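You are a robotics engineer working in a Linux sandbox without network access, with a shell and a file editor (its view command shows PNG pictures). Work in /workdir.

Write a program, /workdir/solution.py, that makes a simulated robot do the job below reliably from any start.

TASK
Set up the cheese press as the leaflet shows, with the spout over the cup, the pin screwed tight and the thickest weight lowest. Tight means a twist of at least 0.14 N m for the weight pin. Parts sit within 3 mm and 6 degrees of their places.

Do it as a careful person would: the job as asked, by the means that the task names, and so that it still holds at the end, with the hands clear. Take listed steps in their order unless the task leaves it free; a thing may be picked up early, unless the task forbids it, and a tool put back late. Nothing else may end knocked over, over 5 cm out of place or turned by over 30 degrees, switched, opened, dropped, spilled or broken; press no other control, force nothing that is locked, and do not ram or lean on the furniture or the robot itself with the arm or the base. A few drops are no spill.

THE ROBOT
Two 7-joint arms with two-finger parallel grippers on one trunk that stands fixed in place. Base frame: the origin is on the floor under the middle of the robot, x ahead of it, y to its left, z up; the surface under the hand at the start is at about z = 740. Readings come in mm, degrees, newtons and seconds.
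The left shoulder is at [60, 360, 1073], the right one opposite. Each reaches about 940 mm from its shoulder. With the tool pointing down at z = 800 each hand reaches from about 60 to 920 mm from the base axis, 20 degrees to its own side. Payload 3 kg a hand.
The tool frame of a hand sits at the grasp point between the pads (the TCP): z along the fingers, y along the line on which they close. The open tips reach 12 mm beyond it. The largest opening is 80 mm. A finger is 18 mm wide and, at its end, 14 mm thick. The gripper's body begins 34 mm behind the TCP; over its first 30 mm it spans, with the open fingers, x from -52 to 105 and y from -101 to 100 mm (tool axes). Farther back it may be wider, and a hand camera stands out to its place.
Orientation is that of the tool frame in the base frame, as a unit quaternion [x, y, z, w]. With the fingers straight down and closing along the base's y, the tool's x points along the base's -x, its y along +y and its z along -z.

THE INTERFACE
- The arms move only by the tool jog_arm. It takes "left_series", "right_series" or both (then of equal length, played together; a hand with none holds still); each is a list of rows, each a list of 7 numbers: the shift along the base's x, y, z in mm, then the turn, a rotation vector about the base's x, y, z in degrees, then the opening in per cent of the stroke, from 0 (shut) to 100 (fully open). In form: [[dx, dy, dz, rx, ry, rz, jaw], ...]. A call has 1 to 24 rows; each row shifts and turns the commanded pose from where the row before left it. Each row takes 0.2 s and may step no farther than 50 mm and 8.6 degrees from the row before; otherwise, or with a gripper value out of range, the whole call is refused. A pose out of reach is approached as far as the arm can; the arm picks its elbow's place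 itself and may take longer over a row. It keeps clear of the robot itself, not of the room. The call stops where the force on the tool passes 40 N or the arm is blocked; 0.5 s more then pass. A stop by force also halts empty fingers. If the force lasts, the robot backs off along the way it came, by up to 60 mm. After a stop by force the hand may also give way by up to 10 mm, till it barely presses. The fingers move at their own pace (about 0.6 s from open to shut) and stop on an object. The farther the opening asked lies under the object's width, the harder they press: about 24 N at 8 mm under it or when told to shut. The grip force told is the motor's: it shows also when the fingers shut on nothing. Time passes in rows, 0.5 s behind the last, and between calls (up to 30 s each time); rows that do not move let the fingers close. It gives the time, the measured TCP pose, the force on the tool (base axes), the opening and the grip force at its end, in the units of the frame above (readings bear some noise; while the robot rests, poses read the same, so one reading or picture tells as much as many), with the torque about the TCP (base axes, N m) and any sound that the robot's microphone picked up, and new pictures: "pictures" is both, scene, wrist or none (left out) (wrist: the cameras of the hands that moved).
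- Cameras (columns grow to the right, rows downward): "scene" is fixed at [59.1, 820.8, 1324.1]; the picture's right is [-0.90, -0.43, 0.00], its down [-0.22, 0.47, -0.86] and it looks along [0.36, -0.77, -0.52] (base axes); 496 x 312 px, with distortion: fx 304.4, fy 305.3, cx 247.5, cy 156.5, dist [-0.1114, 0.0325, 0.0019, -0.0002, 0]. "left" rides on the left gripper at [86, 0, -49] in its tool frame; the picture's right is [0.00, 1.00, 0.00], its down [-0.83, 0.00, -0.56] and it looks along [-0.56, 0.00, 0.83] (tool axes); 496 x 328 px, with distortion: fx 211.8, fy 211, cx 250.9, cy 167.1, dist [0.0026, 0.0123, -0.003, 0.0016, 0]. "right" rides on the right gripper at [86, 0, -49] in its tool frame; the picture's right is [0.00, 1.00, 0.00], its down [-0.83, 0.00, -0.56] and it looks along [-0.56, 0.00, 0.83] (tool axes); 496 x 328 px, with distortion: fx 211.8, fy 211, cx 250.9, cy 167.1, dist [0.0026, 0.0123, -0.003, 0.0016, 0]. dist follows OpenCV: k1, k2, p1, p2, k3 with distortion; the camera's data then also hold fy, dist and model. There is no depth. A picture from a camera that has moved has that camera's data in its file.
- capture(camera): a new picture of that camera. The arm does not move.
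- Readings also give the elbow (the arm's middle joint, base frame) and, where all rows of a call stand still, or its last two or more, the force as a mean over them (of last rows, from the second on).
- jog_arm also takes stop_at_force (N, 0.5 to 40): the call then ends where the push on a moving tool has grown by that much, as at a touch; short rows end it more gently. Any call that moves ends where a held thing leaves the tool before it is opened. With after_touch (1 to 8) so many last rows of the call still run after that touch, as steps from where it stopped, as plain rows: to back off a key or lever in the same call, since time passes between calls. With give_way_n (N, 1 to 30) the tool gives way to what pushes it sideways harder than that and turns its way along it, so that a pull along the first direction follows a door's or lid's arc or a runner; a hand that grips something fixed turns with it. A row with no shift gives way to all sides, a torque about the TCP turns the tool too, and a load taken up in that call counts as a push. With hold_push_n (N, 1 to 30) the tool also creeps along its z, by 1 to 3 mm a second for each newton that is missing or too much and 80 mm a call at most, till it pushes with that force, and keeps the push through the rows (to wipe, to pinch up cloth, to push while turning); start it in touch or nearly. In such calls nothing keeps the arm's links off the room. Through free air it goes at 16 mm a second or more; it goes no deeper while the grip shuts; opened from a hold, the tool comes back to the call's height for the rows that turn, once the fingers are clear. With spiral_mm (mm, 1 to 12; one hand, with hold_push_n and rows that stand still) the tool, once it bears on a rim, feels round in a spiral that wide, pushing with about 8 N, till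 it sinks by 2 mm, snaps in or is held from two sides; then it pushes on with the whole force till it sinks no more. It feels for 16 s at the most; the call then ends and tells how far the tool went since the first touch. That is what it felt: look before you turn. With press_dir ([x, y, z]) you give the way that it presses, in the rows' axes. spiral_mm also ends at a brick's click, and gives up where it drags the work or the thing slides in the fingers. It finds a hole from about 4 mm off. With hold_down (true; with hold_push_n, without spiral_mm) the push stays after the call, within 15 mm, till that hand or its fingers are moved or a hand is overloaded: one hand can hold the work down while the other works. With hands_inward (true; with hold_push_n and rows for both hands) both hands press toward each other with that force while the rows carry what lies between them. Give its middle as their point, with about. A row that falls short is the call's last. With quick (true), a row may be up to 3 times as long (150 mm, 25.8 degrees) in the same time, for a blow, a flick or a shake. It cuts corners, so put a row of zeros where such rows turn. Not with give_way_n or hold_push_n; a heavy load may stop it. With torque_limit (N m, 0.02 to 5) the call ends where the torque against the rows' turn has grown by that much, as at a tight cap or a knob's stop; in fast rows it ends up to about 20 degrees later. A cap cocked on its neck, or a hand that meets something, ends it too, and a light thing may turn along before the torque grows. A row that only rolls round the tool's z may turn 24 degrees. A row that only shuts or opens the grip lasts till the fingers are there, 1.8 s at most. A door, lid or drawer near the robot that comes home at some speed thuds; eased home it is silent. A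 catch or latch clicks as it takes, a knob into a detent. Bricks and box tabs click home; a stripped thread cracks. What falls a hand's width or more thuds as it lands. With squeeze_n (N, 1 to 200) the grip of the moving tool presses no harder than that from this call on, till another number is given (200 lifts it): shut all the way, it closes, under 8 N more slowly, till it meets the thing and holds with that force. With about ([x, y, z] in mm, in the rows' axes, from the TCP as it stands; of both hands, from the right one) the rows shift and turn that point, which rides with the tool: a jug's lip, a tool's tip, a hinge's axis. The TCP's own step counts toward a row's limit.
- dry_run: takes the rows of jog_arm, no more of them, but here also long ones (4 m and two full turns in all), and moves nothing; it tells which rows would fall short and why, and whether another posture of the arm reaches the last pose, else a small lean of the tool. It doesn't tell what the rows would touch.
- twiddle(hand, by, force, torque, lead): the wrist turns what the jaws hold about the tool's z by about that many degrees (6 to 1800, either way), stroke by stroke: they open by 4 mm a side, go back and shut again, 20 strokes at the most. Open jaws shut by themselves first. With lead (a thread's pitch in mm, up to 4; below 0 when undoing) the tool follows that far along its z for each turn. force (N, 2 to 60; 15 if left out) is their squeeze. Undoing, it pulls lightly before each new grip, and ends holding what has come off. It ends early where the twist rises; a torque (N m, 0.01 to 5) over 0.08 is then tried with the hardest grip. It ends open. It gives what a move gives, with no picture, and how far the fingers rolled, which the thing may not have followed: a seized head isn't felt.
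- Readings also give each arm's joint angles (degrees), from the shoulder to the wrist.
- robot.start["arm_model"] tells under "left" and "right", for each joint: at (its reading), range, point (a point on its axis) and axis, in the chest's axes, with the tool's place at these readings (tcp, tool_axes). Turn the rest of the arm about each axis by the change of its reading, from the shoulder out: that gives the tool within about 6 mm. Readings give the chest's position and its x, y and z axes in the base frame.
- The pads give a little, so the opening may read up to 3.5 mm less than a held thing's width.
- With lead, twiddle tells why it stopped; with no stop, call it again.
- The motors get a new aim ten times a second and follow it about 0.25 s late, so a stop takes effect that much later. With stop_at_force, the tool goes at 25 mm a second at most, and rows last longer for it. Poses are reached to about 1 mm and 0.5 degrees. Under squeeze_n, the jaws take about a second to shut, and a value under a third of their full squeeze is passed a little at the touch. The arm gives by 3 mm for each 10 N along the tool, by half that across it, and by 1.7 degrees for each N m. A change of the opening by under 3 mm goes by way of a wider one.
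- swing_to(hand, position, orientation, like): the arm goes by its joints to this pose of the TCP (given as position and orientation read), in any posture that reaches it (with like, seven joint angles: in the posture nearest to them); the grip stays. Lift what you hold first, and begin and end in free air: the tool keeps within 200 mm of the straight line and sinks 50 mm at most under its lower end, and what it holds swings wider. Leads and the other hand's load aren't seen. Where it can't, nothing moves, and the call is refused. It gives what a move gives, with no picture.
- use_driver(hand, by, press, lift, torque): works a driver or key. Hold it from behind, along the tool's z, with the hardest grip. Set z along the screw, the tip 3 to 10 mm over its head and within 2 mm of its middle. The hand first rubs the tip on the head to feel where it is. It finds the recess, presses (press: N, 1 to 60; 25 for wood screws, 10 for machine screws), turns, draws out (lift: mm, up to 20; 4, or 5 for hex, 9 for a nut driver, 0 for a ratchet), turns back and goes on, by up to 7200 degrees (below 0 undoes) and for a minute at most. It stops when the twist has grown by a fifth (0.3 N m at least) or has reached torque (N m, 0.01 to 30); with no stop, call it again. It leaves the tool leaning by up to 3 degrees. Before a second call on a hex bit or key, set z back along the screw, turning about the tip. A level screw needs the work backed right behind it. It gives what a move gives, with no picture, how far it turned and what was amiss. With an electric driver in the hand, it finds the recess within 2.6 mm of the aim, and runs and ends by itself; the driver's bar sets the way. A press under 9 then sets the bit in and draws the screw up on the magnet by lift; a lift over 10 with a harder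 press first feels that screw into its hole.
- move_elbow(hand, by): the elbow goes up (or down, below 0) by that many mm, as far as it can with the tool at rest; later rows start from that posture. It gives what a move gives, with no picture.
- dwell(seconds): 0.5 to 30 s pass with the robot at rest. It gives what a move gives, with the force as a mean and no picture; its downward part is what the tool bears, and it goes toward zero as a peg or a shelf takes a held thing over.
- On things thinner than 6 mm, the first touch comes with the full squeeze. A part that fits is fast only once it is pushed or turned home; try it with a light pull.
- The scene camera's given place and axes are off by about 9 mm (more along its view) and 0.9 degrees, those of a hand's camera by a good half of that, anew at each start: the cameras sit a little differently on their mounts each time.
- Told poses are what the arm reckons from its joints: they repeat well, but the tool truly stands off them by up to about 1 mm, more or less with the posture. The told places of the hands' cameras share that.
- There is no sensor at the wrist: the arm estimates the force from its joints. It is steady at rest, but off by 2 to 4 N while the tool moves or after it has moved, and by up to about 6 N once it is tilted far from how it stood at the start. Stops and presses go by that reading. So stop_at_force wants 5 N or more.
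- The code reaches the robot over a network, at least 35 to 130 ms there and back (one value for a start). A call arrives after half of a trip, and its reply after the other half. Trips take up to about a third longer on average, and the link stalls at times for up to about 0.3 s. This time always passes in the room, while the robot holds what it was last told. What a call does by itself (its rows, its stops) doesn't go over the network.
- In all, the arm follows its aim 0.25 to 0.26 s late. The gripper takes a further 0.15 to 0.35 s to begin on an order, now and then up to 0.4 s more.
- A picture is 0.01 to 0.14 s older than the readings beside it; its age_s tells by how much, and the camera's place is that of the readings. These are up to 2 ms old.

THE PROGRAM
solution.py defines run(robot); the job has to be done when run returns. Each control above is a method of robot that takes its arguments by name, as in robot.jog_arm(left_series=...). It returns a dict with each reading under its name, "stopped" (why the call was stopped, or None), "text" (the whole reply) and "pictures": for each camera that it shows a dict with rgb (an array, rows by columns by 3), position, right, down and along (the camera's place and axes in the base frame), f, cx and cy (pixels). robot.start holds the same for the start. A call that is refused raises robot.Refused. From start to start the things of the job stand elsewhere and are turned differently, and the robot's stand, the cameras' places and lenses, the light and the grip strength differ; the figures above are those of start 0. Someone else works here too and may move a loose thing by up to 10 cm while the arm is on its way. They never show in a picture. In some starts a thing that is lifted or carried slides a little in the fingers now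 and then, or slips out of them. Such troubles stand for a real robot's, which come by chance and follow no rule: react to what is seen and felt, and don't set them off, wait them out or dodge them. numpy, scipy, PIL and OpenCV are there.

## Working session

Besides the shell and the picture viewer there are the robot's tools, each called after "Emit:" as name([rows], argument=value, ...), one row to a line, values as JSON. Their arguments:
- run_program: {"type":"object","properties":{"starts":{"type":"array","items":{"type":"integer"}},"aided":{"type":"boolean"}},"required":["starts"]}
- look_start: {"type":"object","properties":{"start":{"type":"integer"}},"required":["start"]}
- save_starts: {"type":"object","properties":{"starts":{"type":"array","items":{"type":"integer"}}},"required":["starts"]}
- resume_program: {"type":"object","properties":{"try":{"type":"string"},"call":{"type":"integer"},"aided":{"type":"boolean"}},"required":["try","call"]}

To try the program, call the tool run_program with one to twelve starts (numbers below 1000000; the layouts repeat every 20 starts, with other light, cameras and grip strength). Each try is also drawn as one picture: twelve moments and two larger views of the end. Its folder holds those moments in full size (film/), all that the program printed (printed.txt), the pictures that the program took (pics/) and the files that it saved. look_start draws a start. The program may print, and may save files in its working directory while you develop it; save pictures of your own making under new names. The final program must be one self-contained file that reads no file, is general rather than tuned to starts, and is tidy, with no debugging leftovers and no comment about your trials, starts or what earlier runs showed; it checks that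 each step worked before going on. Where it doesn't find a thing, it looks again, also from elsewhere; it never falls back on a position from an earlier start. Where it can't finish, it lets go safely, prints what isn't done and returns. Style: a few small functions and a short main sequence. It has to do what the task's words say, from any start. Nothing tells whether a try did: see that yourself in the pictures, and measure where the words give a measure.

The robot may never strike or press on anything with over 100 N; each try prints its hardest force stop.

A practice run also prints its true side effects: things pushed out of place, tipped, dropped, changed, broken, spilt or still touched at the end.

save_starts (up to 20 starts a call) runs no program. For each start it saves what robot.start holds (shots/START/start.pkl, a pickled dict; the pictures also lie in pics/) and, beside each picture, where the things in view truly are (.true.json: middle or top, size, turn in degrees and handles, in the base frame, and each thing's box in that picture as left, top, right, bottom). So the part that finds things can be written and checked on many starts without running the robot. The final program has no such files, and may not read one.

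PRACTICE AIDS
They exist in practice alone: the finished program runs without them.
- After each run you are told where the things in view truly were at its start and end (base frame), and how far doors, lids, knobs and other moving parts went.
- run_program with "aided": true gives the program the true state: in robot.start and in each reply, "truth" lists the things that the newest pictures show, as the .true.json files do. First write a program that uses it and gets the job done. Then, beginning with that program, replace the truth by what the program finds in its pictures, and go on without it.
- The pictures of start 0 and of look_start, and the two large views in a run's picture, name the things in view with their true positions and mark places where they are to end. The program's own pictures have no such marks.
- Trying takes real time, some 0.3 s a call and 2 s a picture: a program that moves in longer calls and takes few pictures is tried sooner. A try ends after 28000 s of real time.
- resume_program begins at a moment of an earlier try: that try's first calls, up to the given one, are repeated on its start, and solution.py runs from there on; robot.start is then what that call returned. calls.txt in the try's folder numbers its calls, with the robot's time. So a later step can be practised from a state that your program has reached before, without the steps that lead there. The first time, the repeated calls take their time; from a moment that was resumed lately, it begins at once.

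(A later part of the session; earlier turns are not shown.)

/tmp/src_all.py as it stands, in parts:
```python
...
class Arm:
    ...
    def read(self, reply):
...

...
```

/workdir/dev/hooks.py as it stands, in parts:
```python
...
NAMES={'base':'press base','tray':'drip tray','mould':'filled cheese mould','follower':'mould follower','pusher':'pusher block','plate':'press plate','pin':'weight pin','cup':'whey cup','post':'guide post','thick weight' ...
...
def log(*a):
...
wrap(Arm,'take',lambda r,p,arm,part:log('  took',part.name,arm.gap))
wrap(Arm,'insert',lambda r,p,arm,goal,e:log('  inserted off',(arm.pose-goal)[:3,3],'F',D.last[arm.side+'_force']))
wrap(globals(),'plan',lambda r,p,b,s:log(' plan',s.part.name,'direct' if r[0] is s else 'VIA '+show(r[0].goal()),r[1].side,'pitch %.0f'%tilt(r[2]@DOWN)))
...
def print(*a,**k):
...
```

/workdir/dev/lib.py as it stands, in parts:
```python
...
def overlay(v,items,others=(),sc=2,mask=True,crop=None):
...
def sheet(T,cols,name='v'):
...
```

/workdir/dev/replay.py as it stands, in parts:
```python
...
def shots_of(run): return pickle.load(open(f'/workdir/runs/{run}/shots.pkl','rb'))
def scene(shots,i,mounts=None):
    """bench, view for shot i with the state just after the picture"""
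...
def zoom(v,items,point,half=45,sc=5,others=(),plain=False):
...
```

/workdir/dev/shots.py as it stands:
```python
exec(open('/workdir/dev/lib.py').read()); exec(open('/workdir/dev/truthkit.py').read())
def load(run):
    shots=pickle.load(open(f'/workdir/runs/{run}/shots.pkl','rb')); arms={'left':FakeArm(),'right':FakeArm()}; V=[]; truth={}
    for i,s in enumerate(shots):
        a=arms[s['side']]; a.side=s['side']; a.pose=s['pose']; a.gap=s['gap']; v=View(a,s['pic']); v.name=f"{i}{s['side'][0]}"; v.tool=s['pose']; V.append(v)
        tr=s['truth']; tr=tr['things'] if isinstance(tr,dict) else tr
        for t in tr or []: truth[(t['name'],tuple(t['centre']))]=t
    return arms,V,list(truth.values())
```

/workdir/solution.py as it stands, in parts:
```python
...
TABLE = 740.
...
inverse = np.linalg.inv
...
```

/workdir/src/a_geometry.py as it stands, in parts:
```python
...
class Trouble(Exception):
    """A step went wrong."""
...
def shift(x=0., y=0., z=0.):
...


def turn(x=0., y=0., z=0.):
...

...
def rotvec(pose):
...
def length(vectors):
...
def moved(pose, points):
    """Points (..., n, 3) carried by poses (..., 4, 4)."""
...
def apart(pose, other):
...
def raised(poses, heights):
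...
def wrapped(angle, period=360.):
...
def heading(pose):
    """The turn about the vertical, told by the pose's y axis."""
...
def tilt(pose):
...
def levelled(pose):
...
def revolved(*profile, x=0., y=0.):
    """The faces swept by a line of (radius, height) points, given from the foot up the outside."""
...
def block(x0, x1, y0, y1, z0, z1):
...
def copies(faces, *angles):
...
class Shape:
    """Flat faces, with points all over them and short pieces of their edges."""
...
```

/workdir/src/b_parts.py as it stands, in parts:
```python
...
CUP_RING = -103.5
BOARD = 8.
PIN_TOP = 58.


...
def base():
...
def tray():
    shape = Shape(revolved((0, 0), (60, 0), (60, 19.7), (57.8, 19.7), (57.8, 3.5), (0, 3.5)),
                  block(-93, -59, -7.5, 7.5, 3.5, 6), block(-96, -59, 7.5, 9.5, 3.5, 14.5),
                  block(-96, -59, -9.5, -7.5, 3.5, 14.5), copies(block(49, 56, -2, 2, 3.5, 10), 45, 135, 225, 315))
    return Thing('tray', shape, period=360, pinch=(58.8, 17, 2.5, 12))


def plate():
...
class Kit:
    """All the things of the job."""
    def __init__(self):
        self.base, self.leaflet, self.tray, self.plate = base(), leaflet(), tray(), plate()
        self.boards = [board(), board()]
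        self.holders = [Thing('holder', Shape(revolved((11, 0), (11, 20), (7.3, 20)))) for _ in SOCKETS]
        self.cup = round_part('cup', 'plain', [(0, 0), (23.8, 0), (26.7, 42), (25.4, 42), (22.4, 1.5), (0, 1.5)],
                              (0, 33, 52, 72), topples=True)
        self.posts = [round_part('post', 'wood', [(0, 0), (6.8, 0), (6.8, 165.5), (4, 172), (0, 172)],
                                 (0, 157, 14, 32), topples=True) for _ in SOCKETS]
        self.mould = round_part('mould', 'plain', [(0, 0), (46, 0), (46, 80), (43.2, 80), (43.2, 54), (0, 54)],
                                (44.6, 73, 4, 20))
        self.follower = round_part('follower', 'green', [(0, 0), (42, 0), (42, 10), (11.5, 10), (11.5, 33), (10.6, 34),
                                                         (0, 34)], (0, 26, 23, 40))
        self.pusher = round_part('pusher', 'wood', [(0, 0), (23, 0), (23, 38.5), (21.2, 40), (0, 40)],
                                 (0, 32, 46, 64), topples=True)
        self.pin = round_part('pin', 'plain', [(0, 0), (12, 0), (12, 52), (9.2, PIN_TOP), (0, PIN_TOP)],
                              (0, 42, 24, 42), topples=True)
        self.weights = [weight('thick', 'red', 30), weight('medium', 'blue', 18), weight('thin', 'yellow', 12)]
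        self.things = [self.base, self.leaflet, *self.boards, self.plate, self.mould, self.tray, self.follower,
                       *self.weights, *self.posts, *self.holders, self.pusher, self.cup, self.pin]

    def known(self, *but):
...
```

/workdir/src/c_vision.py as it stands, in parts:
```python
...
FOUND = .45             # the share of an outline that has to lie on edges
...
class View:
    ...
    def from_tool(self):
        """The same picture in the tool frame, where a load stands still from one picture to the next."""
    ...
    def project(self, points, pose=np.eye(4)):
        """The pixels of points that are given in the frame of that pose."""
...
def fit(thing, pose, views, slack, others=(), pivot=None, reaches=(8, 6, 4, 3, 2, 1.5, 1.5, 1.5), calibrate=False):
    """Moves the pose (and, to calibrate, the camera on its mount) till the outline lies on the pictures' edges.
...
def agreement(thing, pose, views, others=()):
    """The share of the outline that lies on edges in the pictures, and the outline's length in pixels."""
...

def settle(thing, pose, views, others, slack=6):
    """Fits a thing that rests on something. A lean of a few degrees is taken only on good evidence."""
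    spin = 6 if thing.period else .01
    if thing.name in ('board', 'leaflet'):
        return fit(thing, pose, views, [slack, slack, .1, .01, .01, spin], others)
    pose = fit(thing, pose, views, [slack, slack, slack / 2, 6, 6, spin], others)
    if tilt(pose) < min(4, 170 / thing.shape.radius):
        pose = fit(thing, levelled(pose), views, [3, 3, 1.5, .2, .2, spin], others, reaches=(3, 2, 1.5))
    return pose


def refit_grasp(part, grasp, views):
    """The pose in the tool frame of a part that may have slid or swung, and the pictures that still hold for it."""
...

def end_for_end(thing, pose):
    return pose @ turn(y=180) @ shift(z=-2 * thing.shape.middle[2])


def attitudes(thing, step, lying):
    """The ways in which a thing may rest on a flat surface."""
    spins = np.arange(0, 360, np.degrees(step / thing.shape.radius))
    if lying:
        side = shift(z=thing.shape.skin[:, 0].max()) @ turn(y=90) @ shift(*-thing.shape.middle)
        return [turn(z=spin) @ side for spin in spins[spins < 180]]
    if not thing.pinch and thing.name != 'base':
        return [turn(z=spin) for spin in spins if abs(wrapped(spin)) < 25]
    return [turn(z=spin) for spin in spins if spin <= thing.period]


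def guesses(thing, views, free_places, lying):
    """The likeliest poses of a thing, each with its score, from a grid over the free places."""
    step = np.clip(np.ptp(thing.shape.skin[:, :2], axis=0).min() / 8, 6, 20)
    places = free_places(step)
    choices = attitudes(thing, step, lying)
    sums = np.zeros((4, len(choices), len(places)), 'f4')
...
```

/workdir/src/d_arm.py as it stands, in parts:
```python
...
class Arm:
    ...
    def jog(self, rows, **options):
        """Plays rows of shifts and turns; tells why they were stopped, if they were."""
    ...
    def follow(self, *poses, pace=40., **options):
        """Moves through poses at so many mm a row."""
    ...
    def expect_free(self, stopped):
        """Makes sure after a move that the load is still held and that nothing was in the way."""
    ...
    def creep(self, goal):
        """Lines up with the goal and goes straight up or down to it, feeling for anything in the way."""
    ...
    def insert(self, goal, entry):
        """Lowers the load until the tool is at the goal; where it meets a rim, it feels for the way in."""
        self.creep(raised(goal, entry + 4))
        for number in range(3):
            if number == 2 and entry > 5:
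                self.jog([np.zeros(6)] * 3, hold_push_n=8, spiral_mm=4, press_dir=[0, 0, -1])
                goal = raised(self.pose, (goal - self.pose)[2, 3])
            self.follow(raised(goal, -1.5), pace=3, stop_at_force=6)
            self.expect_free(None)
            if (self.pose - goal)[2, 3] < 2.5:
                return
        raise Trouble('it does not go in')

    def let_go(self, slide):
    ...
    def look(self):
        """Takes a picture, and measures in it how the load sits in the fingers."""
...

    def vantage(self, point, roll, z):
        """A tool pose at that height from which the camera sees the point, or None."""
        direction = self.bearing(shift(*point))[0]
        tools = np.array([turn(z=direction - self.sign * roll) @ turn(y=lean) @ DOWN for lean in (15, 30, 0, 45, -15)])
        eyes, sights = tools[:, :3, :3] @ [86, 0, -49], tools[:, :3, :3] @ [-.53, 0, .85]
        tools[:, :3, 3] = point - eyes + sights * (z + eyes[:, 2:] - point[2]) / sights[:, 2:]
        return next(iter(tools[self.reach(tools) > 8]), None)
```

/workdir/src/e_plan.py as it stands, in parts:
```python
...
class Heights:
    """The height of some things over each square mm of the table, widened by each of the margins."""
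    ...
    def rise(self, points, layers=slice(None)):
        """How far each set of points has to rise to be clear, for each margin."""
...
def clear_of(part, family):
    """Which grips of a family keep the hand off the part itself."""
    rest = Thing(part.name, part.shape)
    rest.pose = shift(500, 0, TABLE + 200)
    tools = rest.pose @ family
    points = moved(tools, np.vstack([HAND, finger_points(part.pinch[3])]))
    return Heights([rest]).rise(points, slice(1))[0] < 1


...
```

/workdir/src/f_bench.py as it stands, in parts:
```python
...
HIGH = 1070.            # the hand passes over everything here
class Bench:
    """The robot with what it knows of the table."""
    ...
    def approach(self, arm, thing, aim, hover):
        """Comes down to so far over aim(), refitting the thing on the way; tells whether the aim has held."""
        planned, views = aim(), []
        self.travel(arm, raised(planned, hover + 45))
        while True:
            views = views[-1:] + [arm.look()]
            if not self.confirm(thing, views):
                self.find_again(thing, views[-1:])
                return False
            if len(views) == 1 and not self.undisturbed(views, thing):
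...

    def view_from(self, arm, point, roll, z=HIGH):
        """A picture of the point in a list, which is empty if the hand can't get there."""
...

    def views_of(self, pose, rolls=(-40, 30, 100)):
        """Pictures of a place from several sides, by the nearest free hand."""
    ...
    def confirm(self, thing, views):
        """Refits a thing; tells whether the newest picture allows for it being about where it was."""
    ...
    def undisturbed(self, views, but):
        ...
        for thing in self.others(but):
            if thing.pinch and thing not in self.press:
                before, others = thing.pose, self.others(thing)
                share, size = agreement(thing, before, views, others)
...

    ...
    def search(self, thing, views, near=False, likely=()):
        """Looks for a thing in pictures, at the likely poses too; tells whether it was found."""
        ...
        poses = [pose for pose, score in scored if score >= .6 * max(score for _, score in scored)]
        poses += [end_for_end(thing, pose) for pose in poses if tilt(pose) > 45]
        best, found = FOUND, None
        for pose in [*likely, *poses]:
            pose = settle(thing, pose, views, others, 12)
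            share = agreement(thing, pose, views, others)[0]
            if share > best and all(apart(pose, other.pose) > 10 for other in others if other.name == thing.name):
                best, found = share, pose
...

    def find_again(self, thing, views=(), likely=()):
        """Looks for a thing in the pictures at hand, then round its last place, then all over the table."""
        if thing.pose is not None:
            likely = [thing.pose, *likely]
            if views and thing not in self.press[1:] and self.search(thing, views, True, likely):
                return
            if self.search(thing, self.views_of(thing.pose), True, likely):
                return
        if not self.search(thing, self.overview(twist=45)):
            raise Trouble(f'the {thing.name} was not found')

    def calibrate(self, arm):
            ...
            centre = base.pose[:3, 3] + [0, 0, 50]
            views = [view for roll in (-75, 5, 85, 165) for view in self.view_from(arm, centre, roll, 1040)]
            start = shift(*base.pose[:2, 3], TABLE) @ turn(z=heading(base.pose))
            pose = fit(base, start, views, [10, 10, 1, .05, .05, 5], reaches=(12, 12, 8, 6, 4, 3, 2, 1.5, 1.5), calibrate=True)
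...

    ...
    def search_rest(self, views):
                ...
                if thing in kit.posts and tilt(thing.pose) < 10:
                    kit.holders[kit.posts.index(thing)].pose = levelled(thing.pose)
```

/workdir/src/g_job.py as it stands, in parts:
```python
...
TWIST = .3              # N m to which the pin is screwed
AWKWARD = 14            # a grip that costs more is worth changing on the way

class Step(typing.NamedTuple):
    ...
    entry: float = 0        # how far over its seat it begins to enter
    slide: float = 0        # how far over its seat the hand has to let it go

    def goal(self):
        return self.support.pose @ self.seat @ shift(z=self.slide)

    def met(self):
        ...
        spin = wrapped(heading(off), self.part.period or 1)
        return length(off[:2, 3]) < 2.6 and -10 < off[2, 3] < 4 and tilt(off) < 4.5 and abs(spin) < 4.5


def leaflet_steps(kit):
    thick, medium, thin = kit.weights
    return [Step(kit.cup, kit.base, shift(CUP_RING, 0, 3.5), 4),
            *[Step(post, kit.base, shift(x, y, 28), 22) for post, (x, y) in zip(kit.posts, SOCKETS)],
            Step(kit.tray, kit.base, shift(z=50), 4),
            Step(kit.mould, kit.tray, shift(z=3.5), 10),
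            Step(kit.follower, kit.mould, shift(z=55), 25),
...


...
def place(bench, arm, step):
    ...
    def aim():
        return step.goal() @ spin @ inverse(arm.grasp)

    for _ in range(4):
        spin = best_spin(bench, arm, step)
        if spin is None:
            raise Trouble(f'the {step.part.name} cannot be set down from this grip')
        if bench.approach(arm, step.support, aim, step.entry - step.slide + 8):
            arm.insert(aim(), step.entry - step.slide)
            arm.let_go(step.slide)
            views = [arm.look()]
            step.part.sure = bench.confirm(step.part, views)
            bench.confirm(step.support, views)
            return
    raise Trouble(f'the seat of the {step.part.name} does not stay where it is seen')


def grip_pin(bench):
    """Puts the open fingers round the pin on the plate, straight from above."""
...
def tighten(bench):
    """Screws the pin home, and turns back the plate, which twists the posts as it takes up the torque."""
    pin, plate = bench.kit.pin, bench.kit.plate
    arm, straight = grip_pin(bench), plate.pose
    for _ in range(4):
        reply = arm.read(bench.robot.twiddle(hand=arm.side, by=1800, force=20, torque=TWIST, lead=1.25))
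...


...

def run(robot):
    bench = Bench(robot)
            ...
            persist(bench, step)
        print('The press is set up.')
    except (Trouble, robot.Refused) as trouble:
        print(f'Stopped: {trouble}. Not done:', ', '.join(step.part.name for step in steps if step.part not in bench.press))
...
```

```bash
cd /workdir && python3 - <<'E'
import re
p='src/b_parts.py'; s=open(p).read()
s=s.replace("""    shape = Shape(revolved((0, 0), (60, 0), (60, 19.7), (57.8, 19.7), (57.8, 3.5), (0, 3.5)),
                  block(-93, -59, -7.5, 7.5, 3.5, 6), block(-96, -59, 7.5, 9.5, 3.5, 14.5),
                  block(-96, -59, -9.5, -7.5, 3.5, 14.5), copies(block(49, 56, -2, 2, 3.5, 10), 45, 135, 225, 315))""",
"""    shape = Shape(revolved((0, 0), (59, 0), (60, 19), (57.8, 19), (57.3, 3.5), (0, 3.5)),
                  block(-93, -59, -7, 7, 3.7, 6), block(-96, -59, 7, 9.5, 3.7, 15), block(-96, -59, -9.5, -7, 3.7, 15),
                  copies(block(50.5, 56, -2, 2, 3.5, 10), 45, 135, 225, 315))""")
s=s.replace("[(0, 0), (46, 0), (46, 80), (43.2, 80), (43.2, 54), (0, 54)]","[(0, 0), (45.5, 0), (46, 80), (43.3, 80), (43.3, 53.5), (0, 53.5)]")
s=s.replace("""[(0, 0), (42, 0), (42, 10), (11.5, 10), (11.5, 33), (10.6, 34),
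                                                         (0, 34)], (0, 26, 23, 40))""","""[(0, 0), (41.3, 0), (42, 10), (11.5, 10), (11.3, 34), (0, 34)],
                                   (0, 26, 23, 40))""")
open(p,'w').write(s)
E
cat > dev/t8.py <<'E'
exec(open('/workdir/dev/replay.py').read())
S=shots_of(sys.argv[1]); M=pickle.load(open('/tmp/m13.pkl','rb')) if sys.argv[1].startswith('013') else None
last=None
for i,s in enumerate(S):
    if s['load'] is None: last=None; continue
    B,v=scene(S,i,M); t=B.arms[0].load
    if last!=s['load']: g,vs=s['grasp0'],[]
    last=s['load']; t0=time.time()
    g2,vs=refit_grasp(t,g,vs[-2:]+[v.from_tool()]); d=g2@inverse(g); g=g2
    pose=v.tool@g; m=moved(pose,t.shape.middle[None])[0]
    c=[x for x in s['truth'] if x['name']==NAMES[t.name]]
    x=min(c,key=lambda x:length(m-x['centre'])) if c else None
    print(i,t.name,len(vs),'d',d[:3,3],rotvec(d),'err',m-x['centre'] if x else None,'tilt %.1f'%tilt(pose),x and x['tilt'],'yaw %.1f'%wrapped(heading(pose)-90-x['yaw'],t.period) if t.period and x else '','%.1fs'%(time.time()-t0))
E
ls /tmp/m13.pkl; OMP_NUM_THREADS=1 python3 dev/t8.py 013_start18; python3 - <<'E'
import json
for s in (0,1,8,18):
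    th={}
    for c in ['scene','left','right']:
        for t in json.load(open(f'/workdir/shots/{s}/pics/000_{c}.true.json'))['things']: th[(t['name'],tuple(t['centre']))]=t
    print(s,[(k[0],k[1]) for k in th if 'post' in k[0] or 'board' in k[0] or 'pin' in k[0]])
E
```

```text
/tmp/m13.pkl
18 cup 1 d [-0.01  0.91 -0.36] [-0.14 -1.5   0.  ] err [ 1.17  0.93 -0.97] tilt 1.4 0  0.0s
19 cup 2 d [ 0.29  0.02 -0.04] [ 0.07 -0.04  0.  ] err [ 1.46  0.9  -0.02] tilt 0.3 1  0.0s
20 cup 3 d [ 0.02 -0.06  0.02] [0.01 0.03 0.  ] err [ 0.73  0.28 -0.23] tilt 0.8 2  0.1s
25 post 1 d [0.22 0.5  0.87] [ 0.18 -2.34  0.  ] err [-0.04  0.52 -0.64] tilt 2.4 2  0.0s
26 post 2 d [-0.22 -0.14  0.05] [-0.06  0.07  0.  ] err [-0.6   0.67 -0.66] tilt 0.0 0  0.0s
27 post 1 d [ 0.01 -0.31 -1.32] [-0.28  0.44  0.  ] err [0.02 0.79 0.28] tilt 1.2 1  0.0s
28 post 2 d [-0.56 -0.07  0.39] [ 0.08  1.87 -0.  ] err [-0.94 -1.07 -0.43] tilt 1.5 0  0.0s
29 post 1 d [ 0.97 -0.3  -2.36] [ 0.16 -0.96  0.  ] err [-0.68 -0.36  0.86] tilt 1.3 1  0.0s
30 post 2 d [-0.14  0.26 -0.12] [-0.01 -0.02  0.  ] err [-0.49 -0.43  0.66] tilt 0.3 0  0.0s
35 post 1 d [0.64 0.64 0.64] [ 0.12 -2.68  0.  ] err [-0.21  0.31 -0.23] tilt 2.8 2  0.0s
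36 post 2 d [ 0.41 -0.08 -0.19] [ 0.   -0.11  0.  ] err [-0.39  0.4   0.07] tilt 0.3 1  0.0s
37 post 3 d [ 0.44 -0.12 -0.24] [-0.06 -0.11  0.  ] err [-1.27 -0.16  0.13] tilt 0.1 1  0.0s
45 post 1 d [ 1.36 -0.08  0.75] [-0.05 -0.41 -0.  ] err [-1.09  1.29  1.2 ] tilt 0.4 0  0.0s
46 post 2 d [ 0.52  0.04 -0.01] [-0.   -0.17 -0.  ] err [-0.74  1.6   1.02] tilt 0.5 0  0.0s
47 post 3 d [ 0.05 -0.07 -0.13] [-0.    0.14 -0.  ] err [-0.91  1.25  0.15] tilt 0.2 0  0.1s
52 post 1 d [-0.08  0.32 11.75] [ 0.29 -3.52  0.  ] err [-0.69 -0.23  0.19] tilt 3.0 3  0.1s
53 post 2 d [ 0.71 -0.04 -0.53] [-0.06 -0.32 -0.  ] err [-0.64 -0.64  0.57] tilt 0.9 0  0.0s
54 post 3 d [-0.16  0.11  0.08] [ 0.01  0.09 -0.  ] err [-0.94 -0.08  0.49] tilt 0.0 1  0.0s
59 tray 1 d [ 1.5   0.99 -0.12] [-0.58 -0.2  -1.93] err [ 0.32  0.78 -0.26] tilt 0.8 1 yaw 0.2 0.0s
60 tray 1 d [-1.33  0.27  1.08] [ 0.38 -4.78  1.76] err [-0.31  0.56  1.21] tilt 3.8 3 yaw -0.0 0.2s
61 tray 2 d [ 0.14 -0.23  0.72] [-0.38  0.82 -0.07] err [-0.13  0.98  0.51] tilt 0.3 0 yaw 0.1 0.2s
66 mould 1 d [ 0.92 -1.73 -0.96] [ 0.11 -0.24 -0.12] err [0.47 1.93 0.01] tilt 0.3 0  0.0s
67 mould 1 d [0.8  0.22 0.26] [ 0.01  0.01 -0.35] err [0.07 1.86 0.27] tilt 0.4 1  0.1s
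68 mould 2 d [-0.07  0.06  0.05] [ 0.05 -0.04  0.28] err [-0.27  2.32  1.14] tilt 0.3 0  0.1s
73 follower 1 d [0.04 0.14 0.  ] [ 0.13  0.16 -0.  ] err [-0.33  0.52 -0.44] tilt 0.3 0  0.1s
74 follower 2 d [ 0.2  -0.05 -0.05] [-0.16  0.24  0.  ] err [ 0.06  0.77 -0.59] tilt 0.2 0  0.1s
78 pusher 1 d [-0.06  0.73  0.31] [-0.24  0.27 -0.  ] err [ 0.4   0.14 -0.11] tilt 0.5 0  0.1s
79 pusher 2 d [ 0.57 -0.16  0.06] [-0.16 -0.43 -0.  ] err [ 0.36  0.85 -0.59] tilt 0.7 1  0.1s
83 pusher 1 d [0.89 0.4  0.12] [ 0.21  0.18 -0.  ] err [-0.03  0.75 -0.39] tilt 0.0 0  0.1s
84 pusher 2 d [0.45 0.19 0.09] [ 0.03 -0.03  0.  ] err [ 0.03  0.23 -0.49] tilt 0.6 1  0.1s
90 plate 1 d [ 1.04 -0.33  0.17] [-0.18 -0.06  0.31] err [ 0.31  0.99 -0.22] tilt 0.6 0 yaw -0.4 0.2s
91 plate 2 d [ 0.05 -0.13 -0.38] [-0.17  0.02 -0.01] err [ 0.22  0.8  -0.24] tilt 0.7 0 yaw -0.4 0.3s
96 pin 1 d [-0.14 -0.16  1.44] [-0.21  0.43  0.  ] err [ 0.58  0.5  -0.5 ] tilt 0.5 0  0.0s
97 pin 2 d [-0.2  -0.02  0.  ] [0.16 0.39 0.  ] err [ 0.62  0.68 -1.41] tilt 0.5 1  0.0s
109 thick weight 1 d [0.37 0.92 0.46] [-0.15 -0.44 -0.  ] err [-0.21  0.64  0.19] tilt 0.5 0  0.1s
110 thick weight 2 d [ 0.1  -0.2  -0.08] [-0.09  0.09 -0.  ] err [0.27 0.48 0.19] tilt 0.2 0  0.1s
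114 medium weight 1 d [ 0.97 -0.1   0.82] [-0.16 -0.08 -0.  ] err [-0.74 -0.14 -0.09] tilt 0.4 0  0.1s
115 medium weight 2 d [-0.16 -0.02 -0.04] [ 0.05 -0.09  0.  ] err [-0.28  0.65 -0.56] tilt 0.4 0  0.1s
120 thin weight 1 d [0.74 0.13 0.33] [ 0.12 -0.15 -0.  ] err [-0.35  0.63 -0.63] tilt 0.2 0  0.1s
121 thin weight 2 d [ 0.16  0.13 -0.09] [-0.05  0.11 -0.  ] err [0.1  0.25 0.07] tilt 0.7 1  0.1s
0 [('guide post', (593.0, -231.0, 834.0)), ('guide post', (591.0, -286.0, 834.0)), ('guide post', (589.0, -341.0, 834.0)), ('guide post', (586.0, -396.0, 834.0)), ('weight pin', (399.0, -420.0, 777.0)), ('parts board', (424.0, 271.0, 748.0))]
1 [('guide post', (668.0, -196.0, 834.0)), ('guide post', (666.0, -251.0, 834.0)), ('guide post', (665.0, -306.0, 834.0)), ('guide post', (664.0, -361.0, 834.0)), ('weight pin', (701.0, -521.0, 752.0)), ('parts board', (559.0, 254.0, 748.0))]
8 [('guide post', (767.0, -152.0, 834.0)), ('guide post', (767.0, -207.0, 834.0)), ('guide post', (767.0, -262.0, 834.0)), ('guide post', (767.0, -317.0, 834.0)), ('weight pin', (626.0, -482.0, 752.0)), ('parts board', (642.0, -272.0, 754.0))]
18 [('guide post', (667.0, -202.0, 834.0)), ('guide post', (667.0, -257.0, 834.0)), ('guide post', (667.0, -312.0, 834.0)), ('guide post', (667.0, -367.0, 834.0)), ('weight pin', (553.0, -375.0, 777.0)), ('parts board', (546.0, 281.0, 748.0))]
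```

```bash
cd /workdir && cat > dev/t9.py <<'E'
exec(open('/workdir/dev/replay.py').read())
T=[]
for run in ('012_start1','012_start8'):
    arms,V,truth=load(run); p=[t for t in truth if t['name']=='weight pin'][0]; print(len(V),p)
    c=np.array(p['centre'],float); L=[]
    for v in V:
        u=v.project(c[None])[0]; d=length(v.pose[:3,3]-c)
        if 20<u[0]<476 and 20<u[1]<308: L.append((d,v))
    L.sort(key=lambda x:x[0]); print([(round(d),v.name) for d,v in L])
    T+=[zoom(v,[],c,half=45,sc=4,plain=True) for d,v in (L+L)[:4]]
sheet(T,4,'v')
E
OMP_NUM_THREADS=1 python3 dev/t9.py
```

```text
18 {'name': 'weight pin', 'centre': [701.0, -521.0, 752.0], 'size': [24.0, 24.0, 58.0], 'yaw': -177.0, 'tilt': 90, 'foot_top_z': [735.0, 769.0]}
[(406, '7r'), (510, '6r'), (627, '4r'), (658, '11l'), (672, '9l')]
18 {'name': 'weight pin', 'centre': [626.0, -482.0, 752.0], 'size': [24.0, 24.0, 58.0], 'yaw': -180.0, 'tilt': 90, 'foot_top_z': [738.0, 766.0]}
[(397, '7r'), (477, '6r'), (566, '4r'), (687, '13r')]
```

View /workdir/pics/v.png

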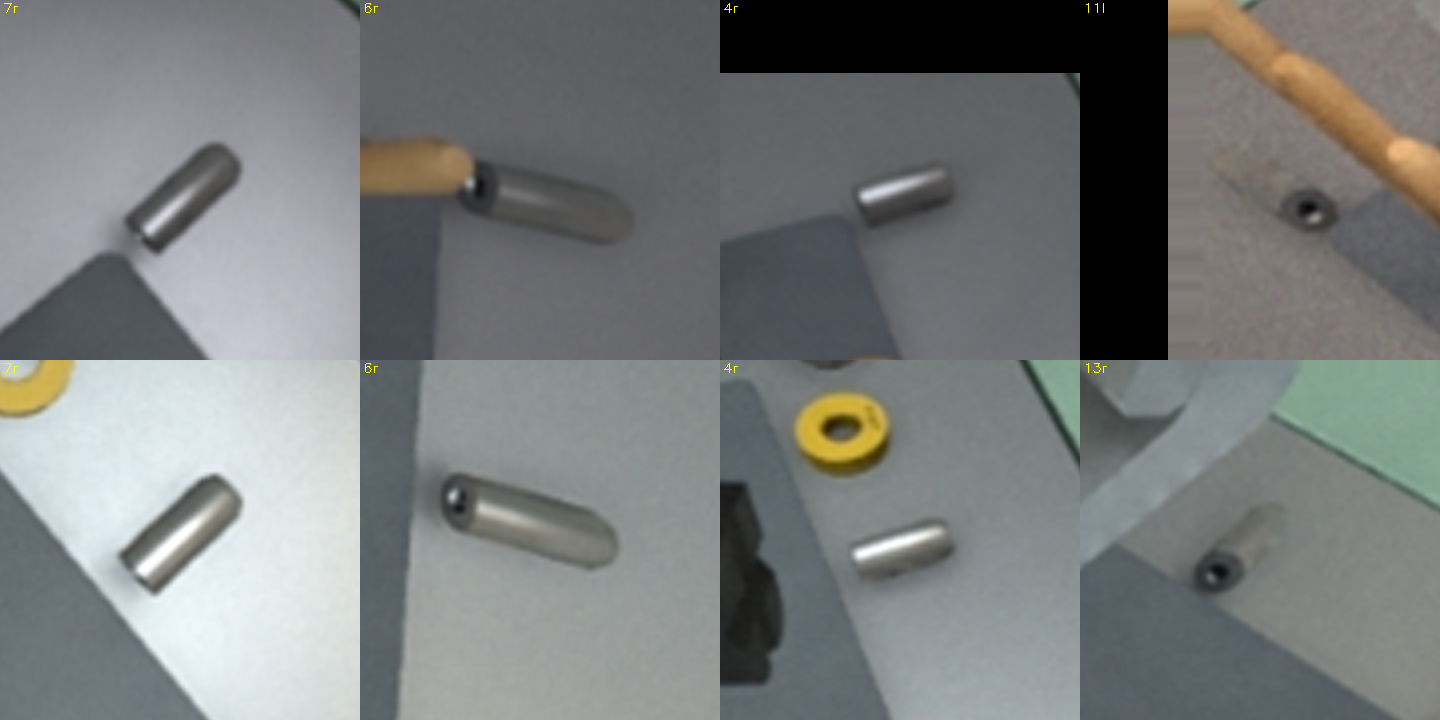

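```bash
cd /workdir && python3 - <<'E'
def sub(p,a,b):
    s=open(p).read(); assert s.count(a)==1,(p,a,s.count(a)); open(p,'w').write(s.replace(a,b))
sub('src/b_parts.py',"[(0, 0), (12, 0), (12, 52), (9.2, PIN_TOP), (0, PIN_TOP)],\n                              (0, 42, 24, 42), topples=True)",
 "[(0, 8), (5, 0), (12, 0), (12, 52), (9.2, 58), (0, 58)],\n                              (0, 42, 24, 42), topples=True)")
sub('src/b_parts.py',"PIN_TOP = 58.\n","")
sub('src/c_vision.py','''    if thing.name in ('board', 'leaflet'):
        return fit(thing, pose, views, [slack, slack, .1, .01, .01, spin], others)
    pose = fit''','''    if not thing.pinch and thing.name != 'base':
        return fit(thing, pose, views, [slack, slack, .1, .01, .01, spin], others)
    if thing.topples and tilt(pose) > 45:
        both = [fit(thing, end, views, [slack, slack, slack / 4, 2, 2, 10], others, pivot=shift(*middle(thing, end)))
                for end in (pose, end_for_end(thing, pose))]
        kept, turned = (agreement(thing, end, views, others)[0] for end in both)
        return both[int(turned > kept + .02)]
    if thing.name == 'post':
        return fit(thing, levelled(pose), views, [slack, slack, 1.5, 1, 1, spin], others, pivot=pose)
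    pose = fit''')
sub('src/c_vision.py','''def end_for_end(thing, pose):
    return pose @ turn(y=180) @ shift(z=-2 * thing.shape.middle[2])


''','')
sub('src/c_vision.py','''def settle(thing''','''def middle(thing, pose):
    return moved(pose, thing.shape.middle[None])[0]


def end_for_end(thing, pose):
    return pose @ turn(y=180) @ shift(z=-2 * thing.shape.middle[2])


def settle(thing''')
sub('src/d_arm.py','''        """Lowers the load until the tool is at the goal; where it meets a rim, it feels for the way in."""
        self.creep(raised(goal, entry + 4))
        for number in range(3):
            if number == 2 and entry > 5:
                self.jog([np.zeros(6)] * 3, hold_push_n=8, spiral_mm=4, press_dir=[0, 0, -1])
                goal = raised(self.pose, (goal - self.pose)[2, 3])
            self.follow(raised(goal, -1.5), pace=3, stop_at_force=6)
            self.expect_free(None)
            if (self.pose - goal)[2, 3] < 2.5:
                return
        raise Trouble('it does not go in')
''','''        """Lowers the load gently; tells whether the tool got to the goal, and else draws it out again."""
        self.creep(raised(goal, entry + 4))
        stops, self.grasp_views = 0, []
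        for height, pace in (max(entry - 5, -1.5), 1.3), (-1.5, 3), (-1.5, 1.3), (-1.5, 1.3):
            if stops < 2 and (self.pose - goal)[2, 3] > max(height, 2.5):
                stops += bool(self.follow(raised(goal, height), pace=pace, stop_at_force=6))
                self.expect_free(None)
        if (self.pose - goal)[2, 3] > 2.5:
            self.creep(raised(goal, entry + 10))
            return False
        return True
''')
sub('src/d_arm.py','''    def vantage(self, point, roll, z):
        """A tool pose at that height from which the camera sees the point, or None."""''','''    def vantage(self, point, roll, z, aside):
        """A tool pose at that height from which the camera sees the point, so far aside of its axis, or None."""''')
sub('src/d_arm.py',"[-.53, 0, .85]","[-.53, aside, .85]")
sub('src/e_plan.py','''    return Heights([rest]).rise(points, slice(1))[0] < 1
''','''    by_spout = (part.name == 'tray') & (family[:, 0, 3] < -45)
    return (Heights([rest]).rise(points, slice(1))[0] < 1) & ~by_spout
''')
sub('src/f_bench.py','''                self.find_again(thing, views[-1:])
''','''                self.find_again(thing)
''')
sub('src/f_bench.py','''    def view_from(self, arm, point, roll, z=HIGH):''','''    def view_from(self, arm, point, roll, z=HIGH, aside=0):''')
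sub('src/f_bench.py','roll, z)\n        if tool is None','roll, z, aside)\n        if tool is None')
sub('src/f_bench.py',"            if thing.pinch and thing not in self.press:\n","            if thing.pinch and thing not in self.press + self.kit.posts:\n")
sub('src/f_bench.py','''        poses += [end_for_end(thing, pose) for pose in poses if tilt(pose) > 45]
        best, found = FOUND, None
''','''        twins = [middle(other, other.pose) for other in others if other.name == thing.name]
        best, found = FOUND + .15 * (len(views) < 2), None
''')
sub('src/f_bench.py',"all(apart(pose, other.pose) > 10 for other in others if other.name == thing.name)","all(length((middle(thing, pose) - twin)[:2]) > 25 for twin in twins)")
sub('src/f_bench.py','''    def find_again(self, thing, views=(), likely=()):
        """Looks for a thing in the pictures at hand, then round its last place, then all over the table."""
        if thing.pose is not None:
            likely = [thing.pose, *likely]
            if views and thing not in self.press[1:] and self.search(thing, views, True, likely):
                return
            if self.search(thing, self.views_of(thing.pose), True, likely):
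                return
''','''    def find_again(self, thing, likely=()):
        """Looks for a thing round its last place, then all over the table."""
        if thing.pose is not None and self.search(thing, self.views_of(thing.pose), True, [thing.pose, *likely]):
            return
''')
sub('src/f_bench.py','''            views = [view for roll in (-75, 5, 85, 165) for view in self.view_from(arm, centre, roll, 1040)]
''','''            views = [view for roll, aside in ((-75, .5), (-10, -.5), (50, .5), (110, 0), (165, -.5))
                     for view in self.view_from(arm, centre, roll, 1020, aside)]
''')
sub('src/f_bench.py','''                    kit.holders[kit.posts.index(thing)].pose = levelled(thing.pose)
''','''                    kit.holders[kit.posts.index(thing)].pose = shift(*thing.pose[:2, 3], TABLE + BOARD)
                    self.confirm(thing, views[::-1])
''')
sub('src/g_job.py','''    slide: float = 0        # how far over its seat the hand has to let it go
''','''    slide: float = 0        # how far over its seat the hand has to let it go
    play: float = 6         # how far aside it may seem to be; most seats leave no play at all
''')
sub('src/g_job.py',"length(off[:2, 3]) < 2.6 and","length(off[:2, 3]) < self.play and")
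sub('src/g_job.py',"shift(CUP_RING, 0, 3.5), 4),","shift(CUP_RING, 0, 3.5), 4, play=2.6),")
sub('src/g_job.py',"shift(z=50), 4),","shift(z=50), 4, play=2.6),")
sub('src/g_job.py',"shift(z=3.5), 10),","shift(z=3.5), 10, play=2.6),")
sub('src/g_job.py','''        return step.goal() @ spin @ inverse(arm.grasp)

    for _ in range(4):
''','''        return shift(*aside) @ step.goal() @ spin @ inverse(arm.grasp)

    for aside in ASIDE:
''')
sub('src/g_job.py','''        if bench.approach(arm, step.support, aim, step.entry - step.slide + 8):
            arm.insert(aim(), step.entry - step.slide)
            arm.let_go(step.slide)
            views = [arm.look()]
            step.part.sure = bench.confirm(step.part, views)
            bench.confirm(step.support, views)
            return
    raise Trouble(f'the seat of the {step.part.name} does not stay where it is seen')
''','''        if bench.approach(arm, step.support, aim, entry + 8) and arm.insert(aim(), entry):
            arm.let_go(step.slide)
            step.part.sure = bench.confirm(step.part, [arm.look()])
            return
    raise Trouble('it does not go in')
''')
sub('src/g_job.py','''    for aside in ASIDE:
''','''    entry = step.entry - step.slide
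    for aside in ASIDE:
''')
sub('src/g_job.py','''AWKWARD = 14 ''','''ASIDE = [(0, 0)] * 3 + [(1.2, 0), (-1.2, 0), (0, 1.2), (0, -1.2)]       # where a seat is tried
AWKWARD = 14 ''')
sub('src/g_job.py','''    """Screws the pin home, and turns back the plate, which twists the posts as it takes up the torque."""''','''    """Screws the pin home."""''')
sub('src/g_job.py',"    arm, straight = grip_pin(bench), plate.pose\n","    arm = grip_pin(bench)\n")
sub('src/g_job.py','''        print('The press is set up.')
''','''        inspect(bench, steps)
''')
sub('src/g_job.py','''def run(robot):''','''def inspect(bench, steps):
    """Looks at the finished press from several sides."""
    views = bench.views_of(bench.kit.base.pose)
    amiss = [step.part.name for step in steps if not (bench.confirm(step.part, views) and step.met())]
    print('Not seen in place: ' + ', '.join(amiss) if amiss else 'The press is set up.')


def run(robot):''')
sub('dev/hooks.py',"log('  inserted off',(arm.pose-goal)","log('  inserted',r,'off',(arm.pose-goal)")
E
sed -i 's/poses += \[end_for_end.*//' dev/t7.py; sh dev/build.sh dev/hooks.py; cat > dev/t7.py <<'E'
exec(open('/workdir/dev/shots.py').read())
def compare(kit,truth):
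    out=[]
    for t in kit.things:
        c=[x for x in truth if x['name']==NAMES.get(t.name)]
        if not c: 
            if t.name!='holder': out.append(f'{t.name}: no truth')
            continue
        if t.pose is None: out.append(f'{t.name}: MISSING'); continue
        m=moved(t.pose,t.shape.middle[None])[0]; x=min(c,key=lambda x:length((m-x['centre'])[:2]))
        out.append(f"{t.name:14s} d={m-x['centre']} tilt {tilt(t.pose):.0f}/{x['tilt']} yaw {wrapped(heading(t.pose)-90-x['yaw'],t.period or 1e-3):.1f} "+(f'axis {t.pose[:3,2]}' if tilt(t.pose)>45 else '')+getattr(t,'note',''))
    return out
if __name__=='__main__':
  for run in sys.argv[1:]:
    arms,V,truth=load(run); B=Bench.__new__(Bench); B.kit=kit=Kit(); b=kit.base; B.press=[b]; B.arms=list(arms.values())
    for a in B.arms: a.load=None
    t0=time.time(); B.search(b,V[:8]); print('base',time.time()-t0)
    for side,vs in (('left',V[8:13]),('right',V[13:18])):
        b.pose[2,3]=TABLE
        b.pose=fit(b,b.pose,vs,[10,10,1,.05,.05,5],reaches=(12,12,8,6,4,3,2,1.5,1.5),calibrate=True)
    B.search_rest(V[:8]+V[8::2])
    for t in kit.known(): t.note=' %.2f %d'%agreement(t,t.pose,V,kit.known(t))
    print(run,time.time()-t0); print('\n'.join(compare(kit,truth)))
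    sheet([overlay(v,[(t,t.pose) for t in kit.known()],kit.known(),sc=2) for v in V[:8]],2,'v'+run.split('start')[1])
E
OMP_NUM_THREADS=1 python3 dev/t7.py 012_start1 012_start8
```

```text
1328 solution.py
base 1.4345979690551758
012_start1 50.94755530357361
base           d=[ 0.42 -1.02 -0.1 ] tilt 1/0 yaw -0.7  0.84 26742
leaflet        d=[ 1.44 -2.41 -0.45] tilt 0/0 yaw -0.2  0.78 5483
board          d=[ 0.34 -0.53 -4.04] tilt 0/0 yaw -0.1  0.82 8309
board          d=[408.77 200.82  -9.97] tilt 0/0 yaw -5.3  0.75 5019
plate          d=[ 1.15 -0.71 -0.79] tilt 0/0 yaw -0.1  0.80 10840
mould          d=[ 2.1  -0.35 -0.21] tilt 0/0 yaw -0.0  0.78 2889
tray           d=[ 1.4   0.34 -1.49] tilt 0/0 yaw 0.2  0.72 9155
follower       d=[-0.35 -1.54 -0.54] tilt 0/0 yaw -0.0  0.90 4064
thick weight   d=[-0.58 -0.64  0.63] tilt 0/0 yaw -0.0  0.87 1787
medium weight  d=[-0.59  0.32 -0.53] tilt 10/10 yaw -0.0  0.89 2820
thin weight    d=[-0.88 -0.63  0.69] tilt 0/0 yaw -0.0  0.80 1671
post           d=[ 0.46 -1.73 -7.5 ] tilt 1/0 yaw -0.0  0.75 955
post           d=[ 0.7  -0.75 -4.07] tilt 1/0 yaw 0.0  0.69 1786
post           d=[ 0.66 -1.54 -7.65] tilt 1/0 yaw 0.0  0.77 1250
post           d=[-0.58 -0.82 -1.14] tilt 1/0 yaw 0.0  0.69 2333
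pusher         d=[-1.09 -1.66 -0.08] tilt 0/0 yaw -0.0  0.73 1409
cup            d=[-0.54 -2.66 -1.4 ] tilt 0/0 yaw -0.0  0.76 1227
pin            d=[-1.57 -0.78 -2.91] tilt 90/90 yaw -0.0 axis [-0.04  1.    0.01] 0.75 477
base 1.0314030647277832
012_start8 53.37596344947815
base           d=[ 0.1  -0.29  0.18] tilt 0/0 yaw 0.5  0.89 25310
leaflet        d=[ 4.88  2.85 -0.46] tilt 0/0 yaw 0.9  0.83 5211
board          d=[-1.52  0.14 -4.04] tilt 0/0 yaw -0.1  0.92 8707
board          d=[  1.06   0.11 -10.03] tilt 0/0 yaw 0.3  0.90 8557
plate          d=[-0.69  0.55 -0.37] tilt 0/0 yaw 0.0  0.84 11186
mould          d=[-1.65  0.44 -1.06] tilt 0/0 yaw -0.0  0.82 2085
tray           d=[-0.73  0.2  -1.14] tilt 0/0 yaw 0.1  0.78 7470
follower       d=[0.58 1.79 0.3 ] tilt 0/0 yaw 0.0  0.86 2043
thick weight   d=[ 2.79  0.8  -3.25] tilt 10/11 yaw -0.0  0.79 596
medium weight  d=[-0.46 -0.29 -0.23] tilt 0/0 yaw 0.0  0.91 3266
thin weight    d=[-0.02  1.93  1.23] tilt 5/0 yaw -0.0  0.71 827
post           d=[ 0.44  2.84 -0.78] tilt 1/0 yaw -0.0  0.75 1510
post           d=[ 0.4   3.4  -2.38] tilt 0/0 yaw -0.0  0.76 2044
post           d=[0.65 2.45 0.53] tilt 1/0 yaw 0.0  0.82 2521
post           d=[ 0.59  1.88 -0.31] tilt 1/0 yaw 0.0  0.79 953
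pusher         d=[ 0.71  0.26 -0.2 ] tilt 0/0 yaw 0.0  0.81 3023
cup            d=[-0.36  2.24  2.67] tilt 0/0 yaw 0.0  0.75 890
pin            d=[-1.37  0.99 -5.44] tilt 90/90 yaw -0.0 axis [ 0.01  1.   -0.  ] 0.50 618
```

```bash
cd /workdir && cat > dev/t9.py <<'E'
exec(open('/workdir/dev/t7.py').read().split("if __name__")[0]); exec(open('/workdir/dev/replay.py').read())
def prepared(run):
    arms,V,truth=load(run); B=Bench.__new__(Bench); B.kit=kit=Kit(); b=kit.base; B.press=[b]; B.arms=list(arms.values())
    for a in B.arms: a.load=None
    f=f'/tmp/prep_{run}.pkl'
    if not os.path.exists(f):
        B.search(b,V[:8])
        for side,vs in (('left',V[8:13]),('right',V[13:18])):
            b.pose[2,3]=TABLE
            b.pose=fit(b,b.pose,vs,[10,10,1,.05,.05,5],reaches=(12,12,8,6,4,3,2,1.5,1.5),calibrate=True)
        B.search_rest(V[:8]+V[8::2]); pickle.dump(([t.pose for t in kit.things],[a.mount for a in B.arms]),open(f,'wb'))
    P,M=pickle.load(open(f,'rb'))
    for t,p in zip(kit.things,P): t.pose=p
    for a,m in zip(B.arms,M): a.mount=m
    return B,V,truth
if __name__=='__main__':
  T=[]
  for run in ('012_start1','012_start8'):
    B,V,truth=prepared(run); kit=B.kit; p=[t for t in truth if t['name']=='weight pin'][0]
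    c=np.array(p['centre'],float); L=[]
    for v in V:
        u=v.project(c[None])[0]; d=length(v.pose[:3,3]-c)
        if 20<u[0]<476 and 20<u[1]<308: L.append((d,v))
    L.sort(key=lambda x:x[0])
    T+=[zoom(v,[(kit.pin,kit.pin.pose)],c,half=30,sc=6) for d,v in (L+L)[:4]]
    tp=shift(*c)@turn(x=90)@shift(z=-29); print(agreement(kit.pin,tp,V),agreement(kit.pin,end_for_end(kit.pin,tp),V))
    T+=[zoom(v,[(kit.pin,tp)],c,half=30,sc=6) for d,v in (L+L)[:4]]
  sheet(T,4,'v')
E
OMP_NUM_THREADS=1 python3 dev/t9.py
```

```text
(np.float64(0.5407719143777352), np.float64(566.2096007021629)) (np.float64(0.5444860359984705), np.float64(494.6323691144471))
(np.float64(0.6397574917753205), np.float64(710.4015242694898)) (np.float64(0.6394635620889688), np.float64(617.6883503410905))
```

View /workdir/pics/v.png

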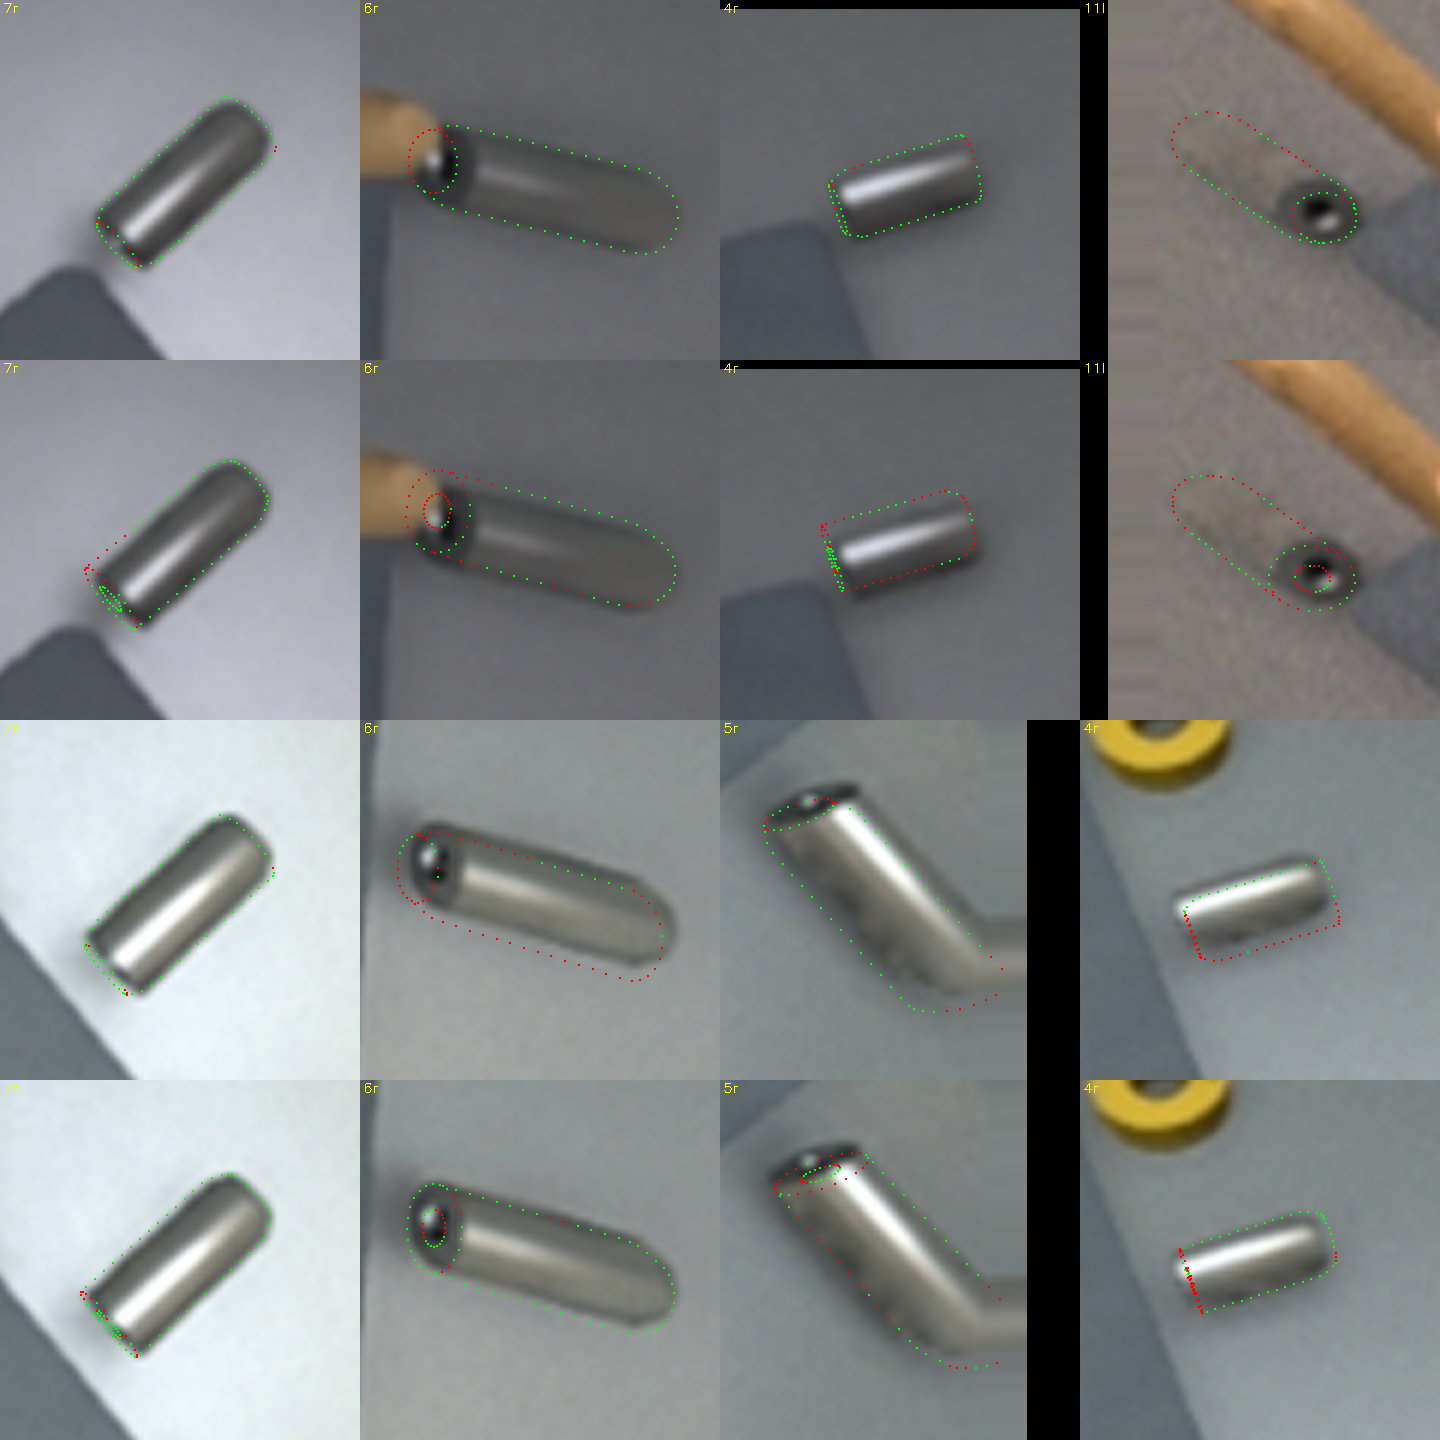

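```bash
cd /workdir && cat > dev/t10.py <<'E'
exec(open('/workdir/dev/t9.py').read().split("if __name__=='__main__':\n  T=[]")[0])
B,V,truth=prepared('012_start1'); kit=B.kit; T=[]
for t in kit.posts[:1]:
    tr=min([x for x in truth if x['name']=='guide post'],key=lambda x:length(middle(t,t.pose)-x['centre'])); tp=shift(*tr['centre'])@shift(z=-86)
    c=np.array(tr['centre'],float); L=[]
    for v in V:
        u=v.project(c[None])[0]; d=length(v.pose[:3,3]-c)
        if 20<u[0]<476 and 20<u[1]<308: L.append((d,v))
    L.sort(key=lambda x:x[0])
    T+=[zoom(v,[(t,t.pose)],c+[0,0,15],half=60,sc=4,others=kit.known()) for d,v in (L+L)[:4]]
    T+=[zoom(v,[(t,tp)],c+[0,0,15],half=60,sc=4,others=kit.known()) for d,v in (L+L)[:4]]
sheet(T,4,'v')
E
OMP_NUM_THREADS=1 python3 dev/t10.py
```

```text
(no output)
```

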